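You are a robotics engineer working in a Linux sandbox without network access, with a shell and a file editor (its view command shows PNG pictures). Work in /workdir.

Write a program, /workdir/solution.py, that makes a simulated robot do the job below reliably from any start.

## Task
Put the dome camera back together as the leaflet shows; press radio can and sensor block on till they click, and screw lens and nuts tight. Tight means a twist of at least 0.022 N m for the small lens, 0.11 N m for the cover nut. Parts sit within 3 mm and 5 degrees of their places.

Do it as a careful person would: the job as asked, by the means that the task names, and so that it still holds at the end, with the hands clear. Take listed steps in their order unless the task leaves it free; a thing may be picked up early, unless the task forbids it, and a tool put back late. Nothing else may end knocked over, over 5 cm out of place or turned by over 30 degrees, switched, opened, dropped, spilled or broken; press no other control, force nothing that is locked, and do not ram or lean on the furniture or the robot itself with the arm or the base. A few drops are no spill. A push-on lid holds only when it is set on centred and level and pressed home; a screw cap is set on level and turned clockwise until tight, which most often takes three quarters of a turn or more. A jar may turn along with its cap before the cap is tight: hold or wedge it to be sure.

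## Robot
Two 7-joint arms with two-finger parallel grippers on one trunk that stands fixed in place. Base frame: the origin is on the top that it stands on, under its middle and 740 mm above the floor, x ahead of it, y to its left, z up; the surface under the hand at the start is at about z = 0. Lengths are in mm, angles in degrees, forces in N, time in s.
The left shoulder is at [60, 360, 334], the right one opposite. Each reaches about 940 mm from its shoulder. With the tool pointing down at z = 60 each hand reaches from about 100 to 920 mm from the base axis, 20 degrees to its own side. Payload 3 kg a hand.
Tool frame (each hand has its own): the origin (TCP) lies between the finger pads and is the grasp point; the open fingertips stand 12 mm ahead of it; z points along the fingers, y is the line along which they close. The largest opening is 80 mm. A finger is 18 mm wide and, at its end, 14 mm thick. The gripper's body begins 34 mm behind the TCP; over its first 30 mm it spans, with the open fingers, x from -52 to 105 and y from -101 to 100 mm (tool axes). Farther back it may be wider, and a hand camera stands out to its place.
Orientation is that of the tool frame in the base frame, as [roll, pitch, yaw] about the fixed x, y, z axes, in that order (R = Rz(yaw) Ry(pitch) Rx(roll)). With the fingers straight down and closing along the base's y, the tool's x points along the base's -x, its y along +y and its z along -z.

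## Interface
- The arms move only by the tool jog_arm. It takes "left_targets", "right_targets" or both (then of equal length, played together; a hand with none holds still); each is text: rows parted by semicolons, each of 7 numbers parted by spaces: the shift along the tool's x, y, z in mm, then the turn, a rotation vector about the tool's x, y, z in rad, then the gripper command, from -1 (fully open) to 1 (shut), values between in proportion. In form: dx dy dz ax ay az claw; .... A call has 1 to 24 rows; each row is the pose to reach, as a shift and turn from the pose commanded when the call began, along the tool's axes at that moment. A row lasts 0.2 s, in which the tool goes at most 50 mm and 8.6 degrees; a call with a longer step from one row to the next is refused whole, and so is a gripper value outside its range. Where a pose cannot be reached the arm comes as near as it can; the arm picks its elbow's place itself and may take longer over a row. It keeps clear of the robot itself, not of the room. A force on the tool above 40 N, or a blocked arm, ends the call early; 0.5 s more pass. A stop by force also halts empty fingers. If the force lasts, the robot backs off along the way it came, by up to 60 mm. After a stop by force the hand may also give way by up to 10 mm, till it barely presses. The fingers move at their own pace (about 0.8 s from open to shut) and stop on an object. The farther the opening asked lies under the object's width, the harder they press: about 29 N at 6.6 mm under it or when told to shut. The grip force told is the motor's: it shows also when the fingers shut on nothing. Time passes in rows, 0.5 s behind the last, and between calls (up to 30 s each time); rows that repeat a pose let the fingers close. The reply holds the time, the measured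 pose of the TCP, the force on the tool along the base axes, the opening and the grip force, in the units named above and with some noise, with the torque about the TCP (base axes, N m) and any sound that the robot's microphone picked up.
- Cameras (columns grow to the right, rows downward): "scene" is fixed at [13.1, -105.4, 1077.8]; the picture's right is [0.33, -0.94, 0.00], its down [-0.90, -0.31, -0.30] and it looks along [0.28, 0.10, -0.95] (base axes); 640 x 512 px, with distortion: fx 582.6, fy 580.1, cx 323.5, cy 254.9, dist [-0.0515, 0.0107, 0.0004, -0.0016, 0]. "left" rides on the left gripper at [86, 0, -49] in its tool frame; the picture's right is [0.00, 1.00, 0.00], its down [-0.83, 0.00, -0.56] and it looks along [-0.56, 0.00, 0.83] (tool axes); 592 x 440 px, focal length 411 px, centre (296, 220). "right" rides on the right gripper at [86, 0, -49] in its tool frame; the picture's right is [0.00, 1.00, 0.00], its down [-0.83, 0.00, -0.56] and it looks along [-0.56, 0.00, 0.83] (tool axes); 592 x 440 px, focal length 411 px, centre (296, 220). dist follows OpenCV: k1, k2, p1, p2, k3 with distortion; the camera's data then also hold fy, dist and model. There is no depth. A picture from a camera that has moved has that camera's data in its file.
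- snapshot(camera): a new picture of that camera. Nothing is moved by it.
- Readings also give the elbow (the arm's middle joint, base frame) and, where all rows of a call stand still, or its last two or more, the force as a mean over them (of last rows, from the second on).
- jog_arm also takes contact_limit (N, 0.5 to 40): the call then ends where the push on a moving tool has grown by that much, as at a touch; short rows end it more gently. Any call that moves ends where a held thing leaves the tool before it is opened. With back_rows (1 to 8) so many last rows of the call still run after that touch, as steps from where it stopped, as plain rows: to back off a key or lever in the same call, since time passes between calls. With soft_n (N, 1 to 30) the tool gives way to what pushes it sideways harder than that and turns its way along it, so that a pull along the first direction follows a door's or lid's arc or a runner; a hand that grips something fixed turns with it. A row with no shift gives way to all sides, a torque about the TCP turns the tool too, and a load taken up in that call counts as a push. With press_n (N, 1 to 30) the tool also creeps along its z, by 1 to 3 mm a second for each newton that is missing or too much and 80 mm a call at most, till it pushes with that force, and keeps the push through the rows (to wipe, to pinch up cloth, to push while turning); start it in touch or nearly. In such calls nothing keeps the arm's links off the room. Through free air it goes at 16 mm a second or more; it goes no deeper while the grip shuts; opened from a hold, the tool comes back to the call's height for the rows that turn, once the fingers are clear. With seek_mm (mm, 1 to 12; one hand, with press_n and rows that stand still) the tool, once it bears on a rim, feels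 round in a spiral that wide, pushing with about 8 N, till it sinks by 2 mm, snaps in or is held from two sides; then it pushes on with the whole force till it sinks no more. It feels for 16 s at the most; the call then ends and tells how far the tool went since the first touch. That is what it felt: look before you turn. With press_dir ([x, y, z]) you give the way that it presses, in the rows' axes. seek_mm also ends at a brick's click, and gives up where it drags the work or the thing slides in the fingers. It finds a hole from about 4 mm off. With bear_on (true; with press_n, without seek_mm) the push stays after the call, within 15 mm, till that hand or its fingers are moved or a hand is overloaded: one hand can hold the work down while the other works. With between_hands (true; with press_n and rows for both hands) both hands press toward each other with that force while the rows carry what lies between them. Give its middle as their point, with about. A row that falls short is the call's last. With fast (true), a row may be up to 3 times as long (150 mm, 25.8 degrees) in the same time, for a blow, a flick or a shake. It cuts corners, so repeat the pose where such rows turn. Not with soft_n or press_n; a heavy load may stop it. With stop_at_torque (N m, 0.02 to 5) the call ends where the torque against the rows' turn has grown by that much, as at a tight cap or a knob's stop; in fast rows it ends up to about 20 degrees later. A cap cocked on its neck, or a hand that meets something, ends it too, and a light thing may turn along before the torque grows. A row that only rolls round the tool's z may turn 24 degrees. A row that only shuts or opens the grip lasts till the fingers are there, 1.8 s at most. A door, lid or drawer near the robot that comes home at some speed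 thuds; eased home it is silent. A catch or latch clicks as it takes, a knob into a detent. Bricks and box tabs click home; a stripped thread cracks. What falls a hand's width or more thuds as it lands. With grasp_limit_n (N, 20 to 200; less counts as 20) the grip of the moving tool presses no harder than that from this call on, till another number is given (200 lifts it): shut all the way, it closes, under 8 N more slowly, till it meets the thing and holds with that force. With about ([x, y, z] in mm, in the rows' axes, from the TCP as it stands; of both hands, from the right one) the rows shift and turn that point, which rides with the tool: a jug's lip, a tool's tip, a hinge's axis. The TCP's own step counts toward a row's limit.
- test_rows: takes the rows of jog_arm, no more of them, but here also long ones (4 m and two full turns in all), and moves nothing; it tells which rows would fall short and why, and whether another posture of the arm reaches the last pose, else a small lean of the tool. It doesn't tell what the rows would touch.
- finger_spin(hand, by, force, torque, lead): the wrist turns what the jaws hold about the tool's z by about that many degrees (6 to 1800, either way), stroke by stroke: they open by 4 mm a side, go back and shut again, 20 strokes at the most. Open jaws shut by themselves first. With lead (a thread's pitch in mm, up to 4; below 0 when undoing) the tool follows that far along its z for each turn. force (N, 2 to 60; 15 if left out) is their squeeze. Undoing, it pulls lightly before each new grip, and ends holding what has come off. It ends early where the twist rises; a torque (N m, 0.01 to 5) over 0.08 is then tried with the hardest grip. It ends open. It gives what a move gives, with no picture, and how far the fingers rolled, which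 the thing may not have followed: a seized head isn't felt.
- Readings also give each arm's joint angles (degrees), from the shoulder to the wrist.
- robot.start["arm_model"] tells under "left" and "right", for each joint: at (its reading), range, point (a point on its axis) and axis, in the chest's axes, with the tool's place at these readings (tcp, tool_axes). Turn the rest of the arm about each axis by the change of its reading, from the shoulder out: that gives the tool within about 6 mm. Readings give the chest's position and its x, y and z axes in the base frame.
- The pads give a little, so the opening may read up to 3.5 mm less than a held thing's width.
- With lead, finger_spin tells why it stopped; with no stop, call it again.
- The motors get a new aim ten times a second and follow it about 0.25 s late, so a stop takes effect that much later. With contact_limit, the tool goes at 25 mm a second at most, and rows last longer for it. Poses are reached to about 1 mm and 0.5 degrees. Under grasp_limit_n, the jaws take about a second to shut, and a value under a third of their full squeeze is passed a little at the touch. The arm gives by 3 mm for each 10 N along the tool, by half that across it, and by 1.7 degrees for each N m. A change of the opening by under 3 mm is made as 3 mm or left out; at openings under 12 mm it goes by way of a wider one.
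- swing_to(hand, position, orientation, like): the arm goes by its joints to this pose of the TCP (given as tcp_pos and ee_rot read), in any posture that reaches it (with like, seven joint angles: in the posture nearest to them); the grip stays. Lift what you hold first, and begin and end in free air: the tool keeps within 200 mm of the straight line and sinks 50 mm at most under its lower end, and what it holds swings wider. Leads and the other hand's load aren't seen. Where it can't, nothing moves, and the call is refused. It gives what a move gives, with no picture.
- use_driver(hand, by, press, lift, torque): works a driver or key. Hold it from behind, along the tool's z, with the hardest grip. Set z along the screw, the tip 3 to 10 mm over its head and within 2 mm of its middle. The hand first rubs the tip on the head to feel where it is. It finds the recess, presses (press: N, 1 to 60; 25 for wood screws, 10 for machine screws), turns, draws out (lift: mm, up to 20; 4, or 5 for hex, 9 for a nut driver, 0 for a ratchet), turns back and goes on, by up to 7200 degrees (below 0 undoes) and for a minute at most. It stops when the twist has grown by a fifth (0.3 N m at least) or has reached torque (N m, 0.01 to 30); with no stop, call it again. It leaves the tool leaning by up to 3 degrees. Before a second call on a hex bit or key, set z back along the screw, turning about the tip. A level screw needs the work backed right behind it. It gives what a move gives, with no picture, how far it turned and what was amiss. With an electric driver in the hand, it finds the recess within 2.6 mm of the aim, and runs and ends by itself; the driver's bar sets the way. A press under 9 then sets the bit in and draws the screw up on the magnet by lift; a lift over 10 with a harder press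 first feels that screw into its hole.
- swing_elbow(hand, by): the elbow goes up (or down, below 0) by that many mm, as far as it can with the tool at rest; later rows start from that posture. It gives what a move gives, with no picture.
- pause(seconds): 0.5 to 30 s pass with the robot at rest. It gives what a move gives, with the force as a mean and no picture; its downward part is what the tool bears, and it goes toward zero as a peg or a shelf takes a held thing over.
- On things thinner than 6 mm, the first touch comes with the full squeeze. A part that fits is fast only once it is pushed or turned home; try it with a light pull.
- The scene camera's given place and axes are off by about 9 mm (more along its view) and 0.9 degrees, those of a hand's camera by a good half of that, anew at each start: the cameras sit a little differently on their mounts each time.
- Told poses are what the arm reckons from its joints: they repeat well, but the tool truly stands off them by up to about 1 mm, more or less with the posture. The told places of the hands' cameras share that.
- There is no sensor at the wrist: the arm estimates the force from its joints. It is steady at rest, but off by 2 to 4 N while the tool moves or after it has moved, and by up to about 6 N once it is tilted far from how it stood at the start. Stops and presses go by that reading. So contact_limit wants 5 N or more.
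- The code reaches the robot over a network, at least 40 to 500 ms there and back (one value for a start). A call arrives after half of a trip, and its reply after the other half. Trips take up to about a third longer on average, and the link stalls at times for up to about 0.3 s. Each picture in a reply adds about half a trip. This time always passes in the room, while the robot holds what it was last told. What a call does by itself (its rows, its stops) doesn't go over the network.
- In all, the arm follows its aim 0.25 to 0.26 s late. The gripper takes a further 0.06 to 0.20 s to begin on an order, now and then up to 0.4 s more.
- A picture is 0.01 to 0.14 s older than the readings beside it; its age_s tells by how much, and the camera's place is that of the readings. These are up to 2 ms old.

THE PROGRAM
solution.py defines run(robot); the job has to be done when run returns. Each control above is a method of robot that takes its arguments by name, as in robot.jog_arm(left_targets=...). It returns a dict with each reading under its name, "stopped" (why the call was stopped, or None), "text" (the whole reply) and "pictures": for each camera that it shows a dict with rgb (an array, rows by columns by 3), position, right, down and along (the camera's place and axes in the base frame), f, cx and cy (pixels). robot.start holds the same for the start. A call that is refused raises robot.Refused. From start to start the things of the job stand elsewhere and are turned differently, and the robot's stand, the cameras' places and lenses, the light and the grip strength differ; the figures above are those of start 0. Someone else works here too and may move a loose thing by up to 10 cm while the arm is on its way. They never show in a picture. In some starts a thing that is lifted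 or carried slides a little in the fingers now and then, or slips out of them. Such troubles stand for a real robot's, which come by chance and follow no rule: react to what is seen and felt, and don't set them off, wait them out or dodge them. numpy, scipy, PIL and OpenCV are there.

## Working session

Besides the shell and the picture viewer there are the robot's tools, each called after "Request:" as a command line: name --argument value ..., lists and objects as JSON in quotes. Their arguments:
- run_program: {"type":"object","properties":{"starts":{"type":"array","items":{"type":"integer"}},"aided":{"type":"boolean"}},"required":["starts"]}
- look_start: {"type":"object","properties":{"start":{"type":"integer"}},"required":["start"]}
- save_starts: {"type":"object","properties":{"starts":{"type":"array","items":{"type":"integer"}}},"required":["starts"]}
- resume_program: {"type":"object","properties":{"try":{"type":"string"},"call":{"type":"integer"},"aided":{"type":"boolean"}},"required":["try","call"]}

Start 0 reads:
clock: 0.0
left_tcp_pos: [446.2, 343.1, 335.7]
left_ee_rot: [179.9, 0.1, 179.9]
left_wrist_force: [0.0, 0.0, 0.0]
left_torque: [0.0, 0.0, 0.0]
left_finger_gap: 79.9
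left_gripper_force: 0.1
left_joint angles: [1.5, -28.7, 1.0, 146.8, 0.4, 61.8, 2.0]
left_elbow: [-19.1, 361.1, 651.1]
right_tcp_pos: [639.1, -220.8, 331.7]
right_ee_rot: [180.0, 0.0, -180.0]
right_wrist_force: [0.0, 0.0, 0.0]
right_torque: [0.0, 0.0, 0.0]
right_finger_gap: 79.9
right_gripper_force: 0.0
right_joint angles: [8.6, 8.3, 5.2, 108.1, -0.8, 63.7, 14.1]
right_elbow: [184.0, -334.0, 634.8]
chest position: [-0.1, 0.2, 333.9]
chest axes: [[1.0, 0.0, 0.0], [0.0, 1.0, 0.0], [0.0, 0.0, 1.0]]
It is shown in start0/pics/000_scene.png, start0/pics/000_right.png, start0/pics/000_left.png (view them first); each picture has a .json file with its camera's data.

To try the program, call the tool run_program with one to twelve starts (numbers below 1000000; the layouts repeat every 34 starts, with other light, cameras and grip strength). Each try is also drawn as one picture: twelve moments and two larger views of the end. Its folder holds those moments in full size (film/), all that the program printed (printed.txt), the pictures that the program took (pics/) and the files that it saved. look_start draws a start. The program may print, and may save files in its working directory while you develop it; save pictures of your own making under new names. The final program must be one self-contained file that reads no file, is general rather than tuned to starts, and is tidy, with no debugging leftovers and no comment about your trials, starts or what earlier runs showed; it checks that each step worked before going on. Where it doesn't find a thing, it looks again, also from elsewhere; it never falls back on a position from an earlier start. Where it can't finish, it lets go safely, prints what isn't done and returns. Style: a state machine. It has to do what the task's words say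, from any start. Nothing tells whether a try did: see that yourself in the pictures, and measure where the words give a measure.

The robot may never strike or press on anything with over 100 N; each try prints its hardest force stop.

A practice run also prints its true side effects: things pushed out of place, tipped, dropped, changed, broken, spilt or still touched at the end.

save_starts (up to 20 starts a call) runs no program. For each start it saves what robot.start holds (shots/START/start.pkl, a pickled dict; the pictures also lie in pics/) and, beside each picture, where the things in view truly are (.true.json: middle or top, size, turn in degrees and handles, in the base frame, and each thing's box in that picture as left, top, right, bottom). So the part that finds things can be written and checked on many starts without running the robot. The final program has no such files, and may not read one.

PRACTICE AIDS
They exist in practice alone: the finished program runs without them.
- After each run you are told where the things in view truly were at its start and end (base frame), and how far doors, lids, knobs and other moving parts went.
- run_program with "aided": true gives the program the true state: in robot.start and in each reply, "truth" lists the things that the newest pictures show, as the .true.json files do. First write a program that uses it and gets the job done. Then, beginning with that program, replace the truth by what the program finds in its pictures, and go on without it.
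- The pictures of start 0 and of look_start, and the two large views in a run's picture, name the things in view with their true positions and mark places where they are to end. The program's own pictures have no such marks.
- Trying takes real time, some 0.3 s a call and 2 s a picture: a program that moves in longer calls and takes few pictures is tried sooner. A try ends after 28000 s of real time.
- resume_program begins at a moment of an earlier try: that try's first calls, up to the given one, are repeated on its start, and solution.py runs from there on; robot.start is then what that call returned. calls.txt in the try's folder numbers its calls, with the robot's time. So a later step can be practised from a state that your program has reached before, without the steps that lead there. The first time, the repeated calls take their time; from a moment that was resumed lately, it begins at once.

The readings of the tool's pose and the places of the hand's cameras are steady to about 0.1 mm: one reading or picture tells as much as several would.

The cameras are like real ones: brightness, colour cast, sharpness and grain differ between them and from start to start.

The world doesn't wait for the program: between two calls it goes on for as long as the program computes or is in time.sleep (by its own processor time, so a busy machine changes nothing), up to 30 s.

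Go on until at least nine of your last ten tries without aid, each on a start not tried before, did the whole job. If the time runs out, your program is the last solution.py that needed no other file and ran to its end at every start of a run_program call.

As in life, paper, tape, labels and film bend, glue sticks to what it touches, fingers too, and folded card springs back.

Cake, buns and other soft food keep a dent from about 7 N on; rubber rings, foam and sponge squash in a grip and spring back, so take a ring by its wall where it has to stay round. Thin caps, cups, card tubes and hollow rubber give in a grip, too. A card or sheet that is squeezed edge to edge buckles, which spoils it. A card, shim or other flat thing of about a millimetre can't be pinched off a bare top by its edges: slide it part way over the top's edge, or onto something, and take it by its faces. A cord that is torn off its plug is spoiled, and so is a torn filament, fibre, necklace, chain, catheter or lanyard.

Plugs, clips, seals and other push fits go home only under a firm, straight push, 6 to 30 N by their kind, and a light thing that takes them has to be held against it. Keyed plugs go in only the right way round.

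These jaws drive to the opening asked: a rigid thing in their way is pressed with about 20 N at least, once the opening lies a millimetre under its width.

```bash
cd /workdir; ls -laR . | head -60; cat start0/pics/*.json; nproc; free -g; python3 -c "import cv2, numpy, scipy; print(cv2.__version__, numpy.__version__, scipy.__version__)"; python3 --version
```

```text
.:
total 16
drwxr-xr-x  4 agent agent 4096 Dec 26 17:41 .
drwxr-xr-x 22 root  root  4096 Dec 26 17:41 ..
drwxr-xr-x  2 agent agent 4096 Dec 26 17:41 pics
drwxr-xr-x  3 agent agent 4096 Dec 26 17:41 start0

./pics:
total 8
drwxr-xr-x 2 agent agent 4096 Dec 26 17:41 .
drwxr-xr-x 4 agent agent 4096 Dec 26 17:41 ..

./start0:
total 12
drwxr-xr-x 3 agent agent 4096 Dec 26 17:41 .
drwxr-xr-x 4 agent agent 4096 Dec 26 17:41 ..
drwxr-xr-x 2 agent agent 4096 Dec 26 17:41 pics

./start0/pics:
total 1168
drwxr-xr-x 2 agent agent   4096 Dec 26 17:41 .
drwxr-xr-x 3 agent agent   4096 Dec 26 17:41 ..
-rw-r--r-- 1 agent agent    191 Jan  1  1970 000_left.json
-rw-r--r-- 1 agent agent 372335 Jan  1  1970 000_left.png
-rw-r--r-- 1 agent agent    192 Jan  1  1970 000_right.json
-rw-r--r-- 1 agent agent 308976 Jan  1  1970 000_right.png
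-rw-r--r-- 1 agent agent    273 Jan  1  1970 000_scene.json
-rw-r--r-- 1 agent agent 491266 Jan  1  1970 000_scene.png
{"position": [360.3, 342.3, 384.8], "right": [0.0022, 1.0, 0.0031], "down": [0.826, -0.0035, 0.5637], "along": [0.5637, 0.0013, -0.8261], "f": 411.4, "cx": 296.0, "cy": 220.0, "age_s": 0.048}{"position": [553.4, -221.4, 380.4], "right": [0.0001, 1.0, 0.0006], "down": [0.8269, -0.0005, 0.5624], "along": [0.5624, 0.0005, -0.8269], "f": 411.4, "cx": 296.0, "cy": 220.0, "age_s": 0.04}{"position": [13.1, -105.4, 1077.8], "right": [0.3289, -0.9443, 0.0], "down": [-0.9003, -0.3136, -0.3018], "along": [0.285, 0.0993, -0.9534], "f": 582.6, "cx": 323.5, "cy": 254.9, "fy": 580.1, "dist": [-0.0515, 0.0107, 0.0004, -0.0016, 0], "model": "radial", "age_s": 0.08}2
               total        used        free      shared  buff/cache   available
Mem:               3           0           3           0           0           3
Swap:              0           0           0
4.12.0 2.3.5 1.16.1
Python 3.13.15
```

View /workdir/start0/pics/000_scene.png

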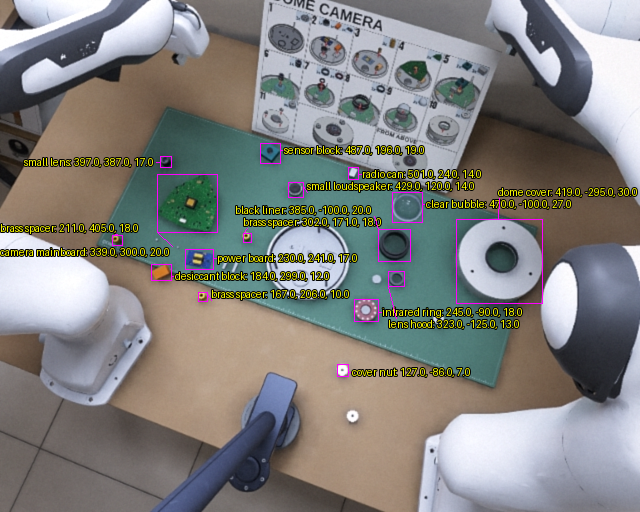

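View /workdir/start0/pics/000_right.png

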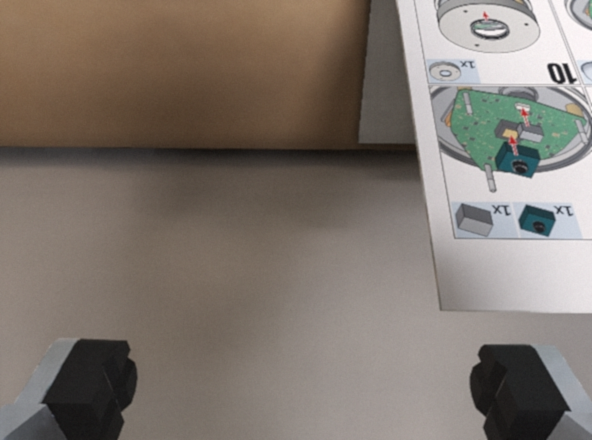

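View /workdir/start0/pics/000_left.png

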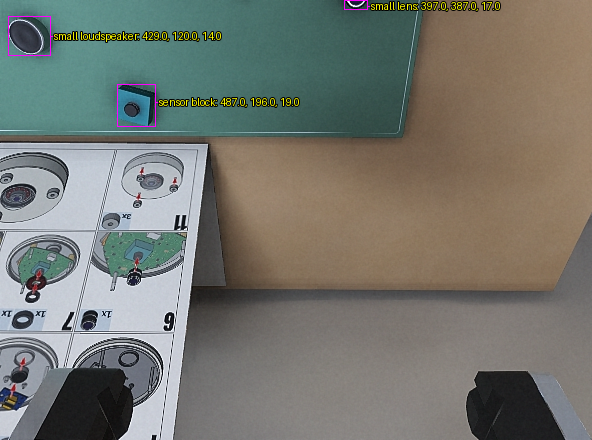

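Request:
save_starts --starts '[0,1,2,3,4,5,6,7,8,9,10,11,12,13,14,15,16,17,18,19]'

```text
shots/0: start.pkl, pics/000_scene.true.json, pics/000_right.true.json, pics/000_left.true.json
shots/1: start.pkl, pics/000_scene.true.json, pics/000_right.true.json, pics/000_left.true.json
shots/2: start.pkl, pics/000_scene.true.json, pics/000_right.true.json, pics/000_left.true.json
shots/3: start.pkl, pics/000_scene.true.json, pics/000_right.true.json, pics/000_left.true.json
shots/4: start.pkl, pics/000_scene.true.json, pics/000_right.true.json, pics/000_left.true.json
shots/5: start.pkl, pics/000_scene.true.json, pics/000_right.true.json, pics/000_left.true.json
shots/6: start.pkl, pics/000_scene.true.json, pics/000_right.true.json, pics/000_left.true.json
shots/7: start.pkl, pics/000_scene.true.json, pics/000_right.true.json, pics/000_left.true.json
shots/8: start.pkl, pics/000_scene.true.json, pics/000_right.true.json, pics/000_left.true.json
shots/9: start.pkl, pics/000_scene.true.json, pics/000_right.true.json, pics/000_left.true.json
shots/10: start.pkl, pics/000_scene.true.json, pics/000_right.true.json, pics/000_left.true.json
shots/11: start.pkl, pics/000_scene.true.json, pics/000_right.true.json, pics/000_left.true.json
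shots/12: start.pkl, pics/000_scene.true.json, pics/000_right.true.json, pics/000_left.true.json
shots/13: start.pkl, pics/000_scene.true.json, pics/000_right.true.json, pics/000_left.true.json
shots/14: start.pkl, pics/000_scene.true.json, pics/000_right.true.json, pics/000_left.true.json
shots/15: start.pkl, pics/000_scene.true.json, pics/000_right.true.json, pics/000_left.true.json
shots/16: start.pkl, pics/000_scene.true.json, pics/000_right.true.json, pics/000_left.true.json
shots/17: start.pkl, pics/000_scene.true.json, pics/000_right.true.json, pics/000_left.true.json
shots/18: start.pkl, pics/000_scene.true.json, pics/000_right.true.json, pics/000_left.true.json
shots/19: start.pkl, pics/000_scene.true.json, pics/000_right.true.json, pics/000_left.true.json
```

Request:
look_start --start 1

```text
clock: 0.0
left_tcp_pos: [580.8, -11.6, 271.5]
left_ee_rot: [-180.0, 0.0, 180.0]
left_wrist_force: [0.0, 0.0, 0.0]
left_torque: [0.0, 0.0, 0.0]
left_finger_gap: 80.0
left_gripper_force: 0.0
left_joint angles: [31.0, 19.0, 5.0, 102.1, -1.9, 58.9, 36.7]
left_elbow: [210.8, 260.9, 605.9]
right_tcp_pos: [405.1, -535.8, 276.8]
right_ee_rot: [180.0, 0.0, -179.9]
right_wrist_force: [0.0, 0.0, 0.0]
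right_torque: [0.0, 0.0, 0.0]
right_finger_gap: 80.0
right_gripper_force: 0.0
right_joint angles: [-28.5, -24.1, 1.4, 152.3, 0.7, 51.8, -27.6]
right_elbow: [14.0, -332.0, 656.0]
chest position: [0.0, -0.1, 333.9]
chest axes: [[1.0, 0.0004, 0.0], [-0.0004, 1.0, 0.0], [0.0, 0.0, 1.0]]
pictures: runs/002_start1/pics/000_scene.png, runs/002_start1/pics/000_right.png, runs/002_start1/pics/000_left.png
```

```bash
cd /workdir; ls shots/0 shots/0/pics; python3 -c "
import json,pickle
for c in ['scene','left','right']:
    d=json.load(open(f'shots/0/pics/000_{c}.true.json'))
    print(c)
    if isinstance(d,dict):
        for k,v in d.items():
            if isinstance(v,list):
                for x in v: print('  ',x)
            else: print(k,v)
    else:
        for x in d: print('  ',x)
s=pickle.load(open('shots/0/start.pkl','rb'))
for k,v in s.items():
    if k!='pictures': print(k,repr(v))
for k,v in s['pictures'].items(): print(k,{a:(b if a!='rgb' else b.shape) for a,b in v.items()})
"
```

```text
shots/0:
pics
start.pkl

shots/0/pics:
000_left.json
000_left.png
000_left.true.json
000_right.json
000_right.png
000_right.true.json
000_scene.json
000_scene.png
000_scene.true.json
scene
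time_s 0.0
   {'name': 'power board', 'centre': [230.0, 241.0, 17.0], 'size': [48.0, 30.0, 13.0], 'yaw': -82.0, 'tilt': 10, 'foot_top_z': [8.0, 27.0], 'box': [185, 249, 213, 269]}
   {'name': 'desiccant block', 'centre': [184.0, 299.0, 12.0], 'size': [18.0, 30.0, 12.0], 'yaw': -134.0, 'tilt': 23, 'foot_top_z': [0.0, 24.0], 'box': [151, 264, 171, 280]}
   {'name': 'small loudspeaker', 'centre': [429.0, 120.0, 14.0], 'size': [27.0, 27.0, 12.0], 'yaw': -167.0, 'tilt': 0, 'foot_top_z': [8.0, 20.0], 'box': [288, 182, 303, 197]}
   {'name': 'brass spacer', 'centre': [302.0, 171.0, 18.0], 'size': [13.0, 13.0, 20.0], 'yaw': 96.0, 'tilt': 0, 'foot_top_z': [8.0, 28.0], 'box': [243, 233, 251, 242]}
   {'name': 'brass spacer', 'centre': [167.0, 206.0, 10.0], 'size': [13.0, 13.0, 20.0], 'yaw': -107.0, 'tilt': 0, 'foot_top_z': [0.0, 20.0], 'box': [198, 292, 207, 301]}
   {'name': 'brass spacer', 'centre': [211.0, 405.0, 18.0], 'size': [13.0, 13.0, 20.0], 'yaw': -118.0, 'tilt': 0, 'foot_top_z': [8.0, 28.0], 'box': [112, 235, 122, 245]}
   {'name': 'camera mainboard', 'centre': [339.0, 300.0, 20.0], 'size': [114.0, 118.0, 11.0], 'yaw': -90.0, 'tilt': 0, 'foot_top_z': [15.0, 26.0], 'box': [157, 174, 217, 232]}
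   {'name': 'infrared ring', 'centre': [245.0, -90.0, 18.0], 'size': [42.0, 42.0, 6.0], 'yaw': -90.0, 'tilt': 0, 'foot_top_z': [15.0, 21.0], 'box': [354, 299, 378, 321]}
   {'name': 'lens hood', 'centre': [323.0, -125.0, 13.0], 'size': [28.0, 28.0, 9.0], 'yaw': -152.0, 'tilt': 0, 'foot_top_z': [8.0, 17.0], 'box': [388, 271, 404, 286]}
   {'name': 'black liner', 'centre': [385.0, -100.0, 20.0], 'size': [58.0, 58.0, 23.0], 'yaw': -90.0, 'tilt': 0, 'foot_top_z': [8.0, 31.0], 'box': [378, 229, 410, 261]}
   {'name': 'clear bubble', 'centre': [470.0, -100.0, 27.0], 'size': [60.0, 60.0, 39.0], 'yaw': -90.0, 'tilt': 0, 'foot_top_z': [8.0, 47.0], 'box': [392, 192, 422, 222]}
   {'name': 'dome cover', 'centre': [419.0, -295.0, 30.0], 'size': [156.0, 156.0, 44.0], 'yaw': 45.0, 'tilt': 0, 'foot_top_z': [8.0, 52.0], 'box': [456, 219, 542, 303]}
   {'name': 'radio can', 'centre': [501.0, 24.0, 14.0], 'size': [18.0, 12.0, 13.0], 'yaw': -3.0, 'tilt': 0, 'foot_top_z': [8.0, 21.0], 'box': [348, 167, 358, 179]}
   {'name': 'sensor block', 'centre': [487.0, 196.0, 19.0], 'size': [28.0, 28.0, 21.0], 'yaw': -16.0, 'tilt': 0, 'foot_top_z': [8.0, 29.0], 'box': [260, 143, 280, 163]}
   {'name': 'small lens', 'centre': [397.0, 387.0, 17.0], 'size': [18.0, 18.0, 18.0], 'yaw': 159.0, 'tilt': 0, 'foot_top_z': [8.0, 26.0], 'box': [160, 156, 171, 167]}
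   {'name': 'cover nut', 'centre': [127.0, -86.0, 7.0], 'size': [20.0, 19.0, 14.0], 'yaw': -65.0, 'tilt': 0, 'foot_top_z': [0.0, 14.0], 'box': [337, 364, 348, 376]}
left
time_s 0.0
   {'name': 'power board', 'centre': [230.0, 241.0, 17.0], 'size': [48.0, 30.0, 13.0], 'yaw': -82.0, 'tilt': 10, 'foot_top_z': [8.0, 27.0]}
   {'name': 'desiccant block', 'centre': [184.0, 299.0, 12.0], 'size': [18.0, 30.0, 12.0], 'yaw': -134.0, 'tilt': 23, 'foot_top_z': [0.0, 24.0]}
   {'name': 'small loudspeaker', 'centre': [429.0, 120.0, 14.0], 'size': [27.0, 27.0, 12.0], 'yaw': -167.0, 'tilt': 0, 'foot_top_z': [8.0, 20.0], 'box': [8, 16, 50, 55]}
   {'name': 'brass spacer', 'centre': [302.0, 171.0, 18.0], 'size': [13.0, 13.0, 20.0], 'yaw': 96.0, 'tilt': 0, 'foot_top_z': [8.0, 28.0]}
   {'name': 'brass spacer', 'centre': [167.0, 206.0, 10.0], 'size': [13.0, 13.0, 20.0], 'yaw': -107.0, 'tilt': 0, 'foot_top_z': [0.0, 20.0]}
   {'name': 'brass spacer', 'centre': [211.0, 405.0, 18.0], 'size': [13.0, 13.0, 20.0], 'yaw': -118.0, 'tilt': 0, 'foot_top_z': [8.0, 28.0]}
   {'name': 'camera mainboard', 'centre': [339.0, 300.0, 20.0], 'size': [114.0, 118.0, 11.0], 'yaw': -90.0, 'tilt': 0, 'foot_top_z': [15.0, 26.0]}
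   {'name': 'infrared ring', 'centre': [245.0, -90.0, 18.0], 'size': [42.0, 42.0, 6.0], 'yaw': -90.0, 'tilt': 0, 'foot_top_z': [15.0, 21.0]}
   {'name': 'lens hood', 'centre': [323.0, -125.0, 13.0], 'size': [28.0, 28.0, 9.0], 'yaw': -152.0, 'tilt': 0, 'foot_top_z': [8.0, 17.0]}
   {'name': 'black liner', 'centre': [385.0, -100.0, 20.0], 'size': [58.0, 58.0, 23.0], 'yaw': -90.0, 'tilt': 0, 'foot_top_z': [8.0, 31.0]}
   {'name': 'clear bubble', 'centre': [470.0, -100.0, 27.0], 'size': [60.0, 60.0, 39.0], 'yaw': -90.0, 'tilt': 0, 'foot_top_z': [8.0, 47.0]}
   {'name': 'dome cover', 'centre': [419.0, -295.0, 30.0], 'size': [156.0, 156.0, 44.0], 'yaw': 45.0, 'tilt': 0, 'foot_top_z': [8.0, 52.0]}
   {'name': 'radio can', 'centre': [501.0, 24.0, 14.0], 'size': [18.0, 12.0, 13.0], 'yaw': -3.0, 'tilt': 0, 'foot_top_z': [8.0, 21.0]}
   {'name': 'sensor block', 'centre': [487.0, 196.0, 19.0], 'size': [28.0, 28.0, 21.0], 'yaw': -16.0, 'tilt': 0, 'foot_top_z': [8.0, 29.0], 'box': [117, 84, 155, 126]}
   {'name': 'small lens', 'centre': [397.0, 387.0, 17.0], 'size': [18.0, 18.0, 18.0], 'yaw': 159.0, 'tilt': 0, 'foot_top_z': [8.0, 26.0], 'box': [344, 0, 367, 9]}
   {'name': 'cover nut', 'centre': [127.0, -86.0, 7.0], 'size': [20.0, 19.0, 14.0], 'yaw': -65.0, 'tilt': 0, 'foot_top_z': [0.0, 14.0]}
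right
time_s 0.0
   {'name': 'power board', 'centre': [230.0, 241.0, 17.0], 'size': [48.0, 30.0, 13.0], 'yaw': -82.0, 'tilt': 10, 'foot_top_z': [8.0, 27.0]}
   {'name': 'desiccant block', 'centre': [184.0, 299.0, 12.0], 'size': [18.0, 30.0, 12.0], 'yaw': -134.0, 'tilt': 23, 'foot_top_z': [0.0, 24.0]}
   {'name': 'small loudspeaker', 'centre': [429.0, 120.0, 14.0], 'size': [27.0, 27.0, 12.0], 'yaw': -167.0, 'tilt': 0, 'foot_top_z': [8.0, 20.0]}
   {'name': 'brass spacer', 'centre': [302.0, 171.0, 18.0], 'size': [13.0, 13.0, 20.0], 'yaw': 96.0, 'tilt': 0, 'foot_top_z': [8.0, 28.0]}
   {'name': 'brass spacer', 'centre': [167.0, 206.0, 10.0], 'size': [13.0, 13.0, 20.0], 'yaw': -107.0, 'tilt': 0, 'foot_top_z': [0.0, 20.0]}
   {'name': 'brass spacer', 'centre': [211.0, 405.0, 18.0], 'size': [13.0, 13.0, 20.0], 'yaw': -118.0, 'tilt': 0, 'foot_top_z': [8.0, 28.0]}
   {'name': 'camera mainboard', 'centre': [339.0, 300.0, 20.0], 'size': [114.0, 118.0, 11.0], 'yaw': -90.0, 'tilt': 0, 'foot_top_z': [15.0, 26.0]}
   {'name': 'infrared ring', 'centre': [245.0, -90.0, 18.0], 'size': [42.0, 42.0, 6.0], 'yaw': -90.0, 'tilt': 0, 'foot_top_z': [15.0, 21.0]}
   {'name': 'lens hood', 'centre': [323.0, -125.0, 13.0], 'size': [28.0, 28.0, 9.0], 'yaw': -152.0, 'tilt': 0, 'foot_top_z': [8.0, 17.0]}
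   {'name': 'black liner', 'centre': [385.0, -100.0, 20.0], 'size': [58.0, 58.0, 23.0], 'yaw': -90.0, 'tilt': 0, 'foot_top_z': [8.0, 31.0]}
   {'name': 'clear bubble', 'centre': [470.0, -100.0, 27.0], 'size': [60.0, 60.0, 39.0], 'yaw': -90.0, 'tilt': 0, 'foot_top_z': [8.0, 47.0]}
   {'name': 'dome cover', 'centre': [419.0, -295.0, 30.0], 'size': [156.0, 156.0, 44.0], 'yaw': 45.0, 'tilt': 0, 'foot_top_z': [8.0, 52.0]}
   {'name': 'radio can', 'centre': [501.0, 24.0, 14.0], 'size': [18.0, 12.0, 13.0], 'yaw': -3.0, 'tilt': 0, 'foot_top_z': [8.0, 21.0]}
   {'name': 'sensor block', 'centre': [487.0, 196.0, 19.0], 'size': [28.0, 28.0, 21.0], 'yaw': -16.0, 'tilt': 0, 'foot_top_z': [8.0, 29.0]}
   {'name': 'small lens', 'centre': [397.0, 387.0, 17.0], 'size': [18.0, 18.0, 18.0], 'yaw': 159.0, 'tilt': 0, 'foot_top_z': [8.0, 26.0]}
   {'name': 'cover nut', 'centre': [127.0, -86.0, 7.0], 'size': [20.0, 19.0, 14.0], 'yaw': -65.0, 'tilt': 0, 'foot_top_z': [0.0, 14.0]}
stopped None
text 'clock: 0.0\nleft_tcp_pos: [446.2, 343.1, 335.7]\nleft_ee_rot: [179.9, 0.1, 179.9]\nleft_wrist_force: [0.0, 0.0, 0.0]\nleft_torque: [0.0, 0.0, 0.0]\nleft_finger_gap: 79.9\nleft_gripper_force: 0.1\nleft_joint angles: [1.5, -28.7, 1.0, 146.8, 0.4, 61.8, 2.0]\nleft_elbow: [-19.1, 361.1, 651.1]\nright_tcp_pos: [639.1, -220.8, 331.7]\nright_ee_rot: [180.0, 0.0, -180.0]\nright_wrist_force: [0.0, 0.0, 0.0]\nright_torque: [0.0, 0.0, 0.0]\nright_finger_gap: 79.9\nright_gripper_force: 0.0\nright_joint angles: [8.6, 8.3, 5.2, 108.1, -0.8, 63.7, 14.1]\nright_elbow: [184.0, -334.0, 634.8]\nchest position: [-0.1, 0.2, 333.9]\nchest axes: [[1.0, 0.0, 0.0], [0.0, 1.0, 0.0], [0.0, 0.0, 1.0]]'
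clock 0.0
left_tcp_pos [446.2, 343.1, 335.7]
left_ee_rot [179.9, 0.1, 179.9]
left_wrist_force [0.0, 0.0, 0.0]
left_torque [0.0, 0.0, 0.0]
left_finger_gap 79.9
left_gripper_force 0.1
left_joint angles [1.5, -28.7, 1.0, 146.8, 0.4, 61.8, 2.0]
left_elbow [-19.1, 361.1, 651.1]
right_tcp_pos [639.1, -220.8, 331.7]
right_ee_rot [180.0, 0.0, -180.0]
right_wrist_force [0.0, 0.0, 0.0]
right_torque [0.0, 0.0, 0.0]
right_finger_gap 79.9
right_gripper_force 0.0
right_joint angles [8.6, 8.3, 5.2, 108.1, -0.8, 63.7, 14.1]
right_elbow [184.0, -334.0, 634.8]
chest position [-0.1, 0.2, 333.9]
chest axes [[1.0, 0.0, 0.0], [0.0, 1.0, 0.0], [0.0, 0.0, 1.0]]
arm_model {'left': {'at': [1.47, -28.67, 1.02, 146.77, 0.4, 61.84, 2.04], 'range': [[-164.0, 164.0], [-99.0, 99.0], [-164.0, 164.0], [6.0, 174.0], [-164.0, 164.0], [-33.0, 179.0], [-209.0, 119.0]], 'point': [[60.0, 360.0, 0.0], [60.0, 360.0, 0.0], [-91.6, 363.9, 277.3], [-19.3, 360.6, 316.9], [358.0, 345.9, 208.8], [358.0, 345.9, 208.8], [446.1, 342.8, 101.9]], 'axis': [[0.0, 0.0, -1.0], [0.0256, 0.9997, 0.0], [0.4797, -0.0123, -0.8774], [0.0413, 0.9991, 0.0086], [-0.8815, 0.0324, 0.471], [0.038, 0.9993, 0.0024], [-0.0012, -0.0024, 1.0]], 'slides': [False, False, False, False, False, False, False], 'tcp': [446.2, 343.0, 1.9], 'tool_axes': [[-1.0, 0.0024, -0.0012], [0.0024, 1.0, 0.0024], [0.0012, 0.0024, -1.0]]}, 'right': {'at': [8.58, 8.26, 5.21, 108.09, -0.84, 63.69, 14.13], 'range': [[-164.0, 164.0], [-99.0, 99.0], [-164.0, 164.0], [6.0, 174.0], [-164.0, 164.0], [-33.0, 179.0], [-209.0, 119.0]], 'point': [[60.0, -360.0, 0.0], [60.0, -360.0, 0.0], [104.9, -353.2, 312.8], [184.2, -333.7, 301.0], [553.7, -242.0, 204.7], [553.7, -242.0, 204.7], [639.1, -220.6, 97.7]], 'axis': [[0.0, 0.0, 1.0], [-0.1493, 0.9888, 0.0], [0.142, 0.0214, 0.9896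], [-0.2374, 0.9713, 0.013], [0.8693, 0.2185, -0.4433], [-0.2438, 0.9698, -0.0001], [-0.0001, -0.0001, -1.0]], 'slides': [False, False, False, False, False, False, False], 'tcp': [639.1, -220.6, -2.3], 'tool_axes': [[-1.0, 0.0004, 0.0001], [0.0004, 1.0, -0.0001], [-0.0001, -0.0001, -1.0]]}}
scene {'position': array([  13.1, -105.4, 1077.8]), 'right': array([ 0.3289, -0.9443,  0.    ]), 'down': array([-0.9003, -0.3136, -0.3018]), 'along': array([ 0.285 ,  0.0993, -0.9534]), 'f': 582.6, 'cx': 323.5, 'cy': 254.9, 'fy': 580.1, 'dist': array([-0.0515,  0.0107,  0.0004, -0.0016,  0.    ]), 'model': 'radial', 'age_s': 0.08, 'rgb': (512, 640, 3)}
right {'position': array([ 553.4, -221.4,  380.4]), 'right': array([1.e-04, 1.e+00, 6.e-04]), 'down': array([ 8.269e-01, -5.000e-04,  5.624e-01]), 'along': array([ 5.624e-01,  5.000e-04, -8.269e-01]), 'f': 411.4, 'cx': 296.0, 'cy': 220.0, 'age_s': 0.04, 'rgb': (440, 592, 3)}
left {'position': array([360.3, 342.3, 384.8]), 'right': array([0.0022, 1.    , 0.0031]), 'down': array([ 0.826 , -0.0035,  0.5637]), 'along': array([ 0.5637,  0.0013, -0.8261]), 'f': 411.4, 'cx': 296.0, 'cy': 220.0, 'age_s': 0.048, 'rgb': (440, 592, 3)}
```

View /workdir/runs/002_start1/pics/000_scene.png

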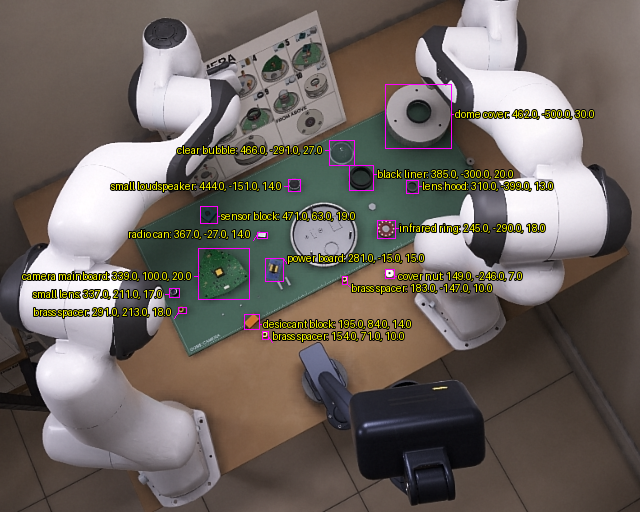

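Request:
save_starts --starts '[20,21,22,23,24,25,26,27,28,29,30,31,32,33]'

```text
shots/20: start.pkl, pics/000_scene.true.json, pics/000_right.true.json, pics/000_left.true.json
shots/21: start.pkl, pics/000_scene.true.json, pics/000_right.true.json, pics/000_left.true.json
shots/22: start.pkl, pics/000_scene.true.json, pics/000_right.true.json, pics/000_left.true.json
shots/23: start.pkl, pics/000_scene.true.json, pics/000_right.true.json, pics/000_left.true.json
shots/24: start.pkl, pics/000_scene.true.json, pics/000_right.true.json, pics/000_left.true.json
shots/25: start.pkl, pics/000_scene.true.json, pics/000_right.true.json, pics/000_left.true.json
shots/26: start.pkl, pics/000_scene.true.json, pics/000_right.true.json, pics/000_left.true.json
shots/27: start.pkl, pics/000_scene.true.json, pics/000_right.true.json, pics/000_left.true.json
shots/28: start.pkl, pics/000_scene.true.json, pics/000_right.true.json, pics/000_left.true.json
shots/29: start.pkl, pics/000_scene.true.json, pics/000_right.true.json, pics/000_left.true.json
shots/30: start.pkl, pics/000_scene.true.json, pics/000_right.true.json, pics/000_left.true.json
shots/31: start.pkl, pics/000_scene.true.json, pics/000_right.true.json, pics/000_left.true.json
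shots/32: start.pkl, pics/000_scene.true.json, pics/000_right.true.json, pics/000_left.true.json
shots/33: start.pkl, pics/000_scene.true.json, pics/000_right.true.json, pics/000_left.true.json
```

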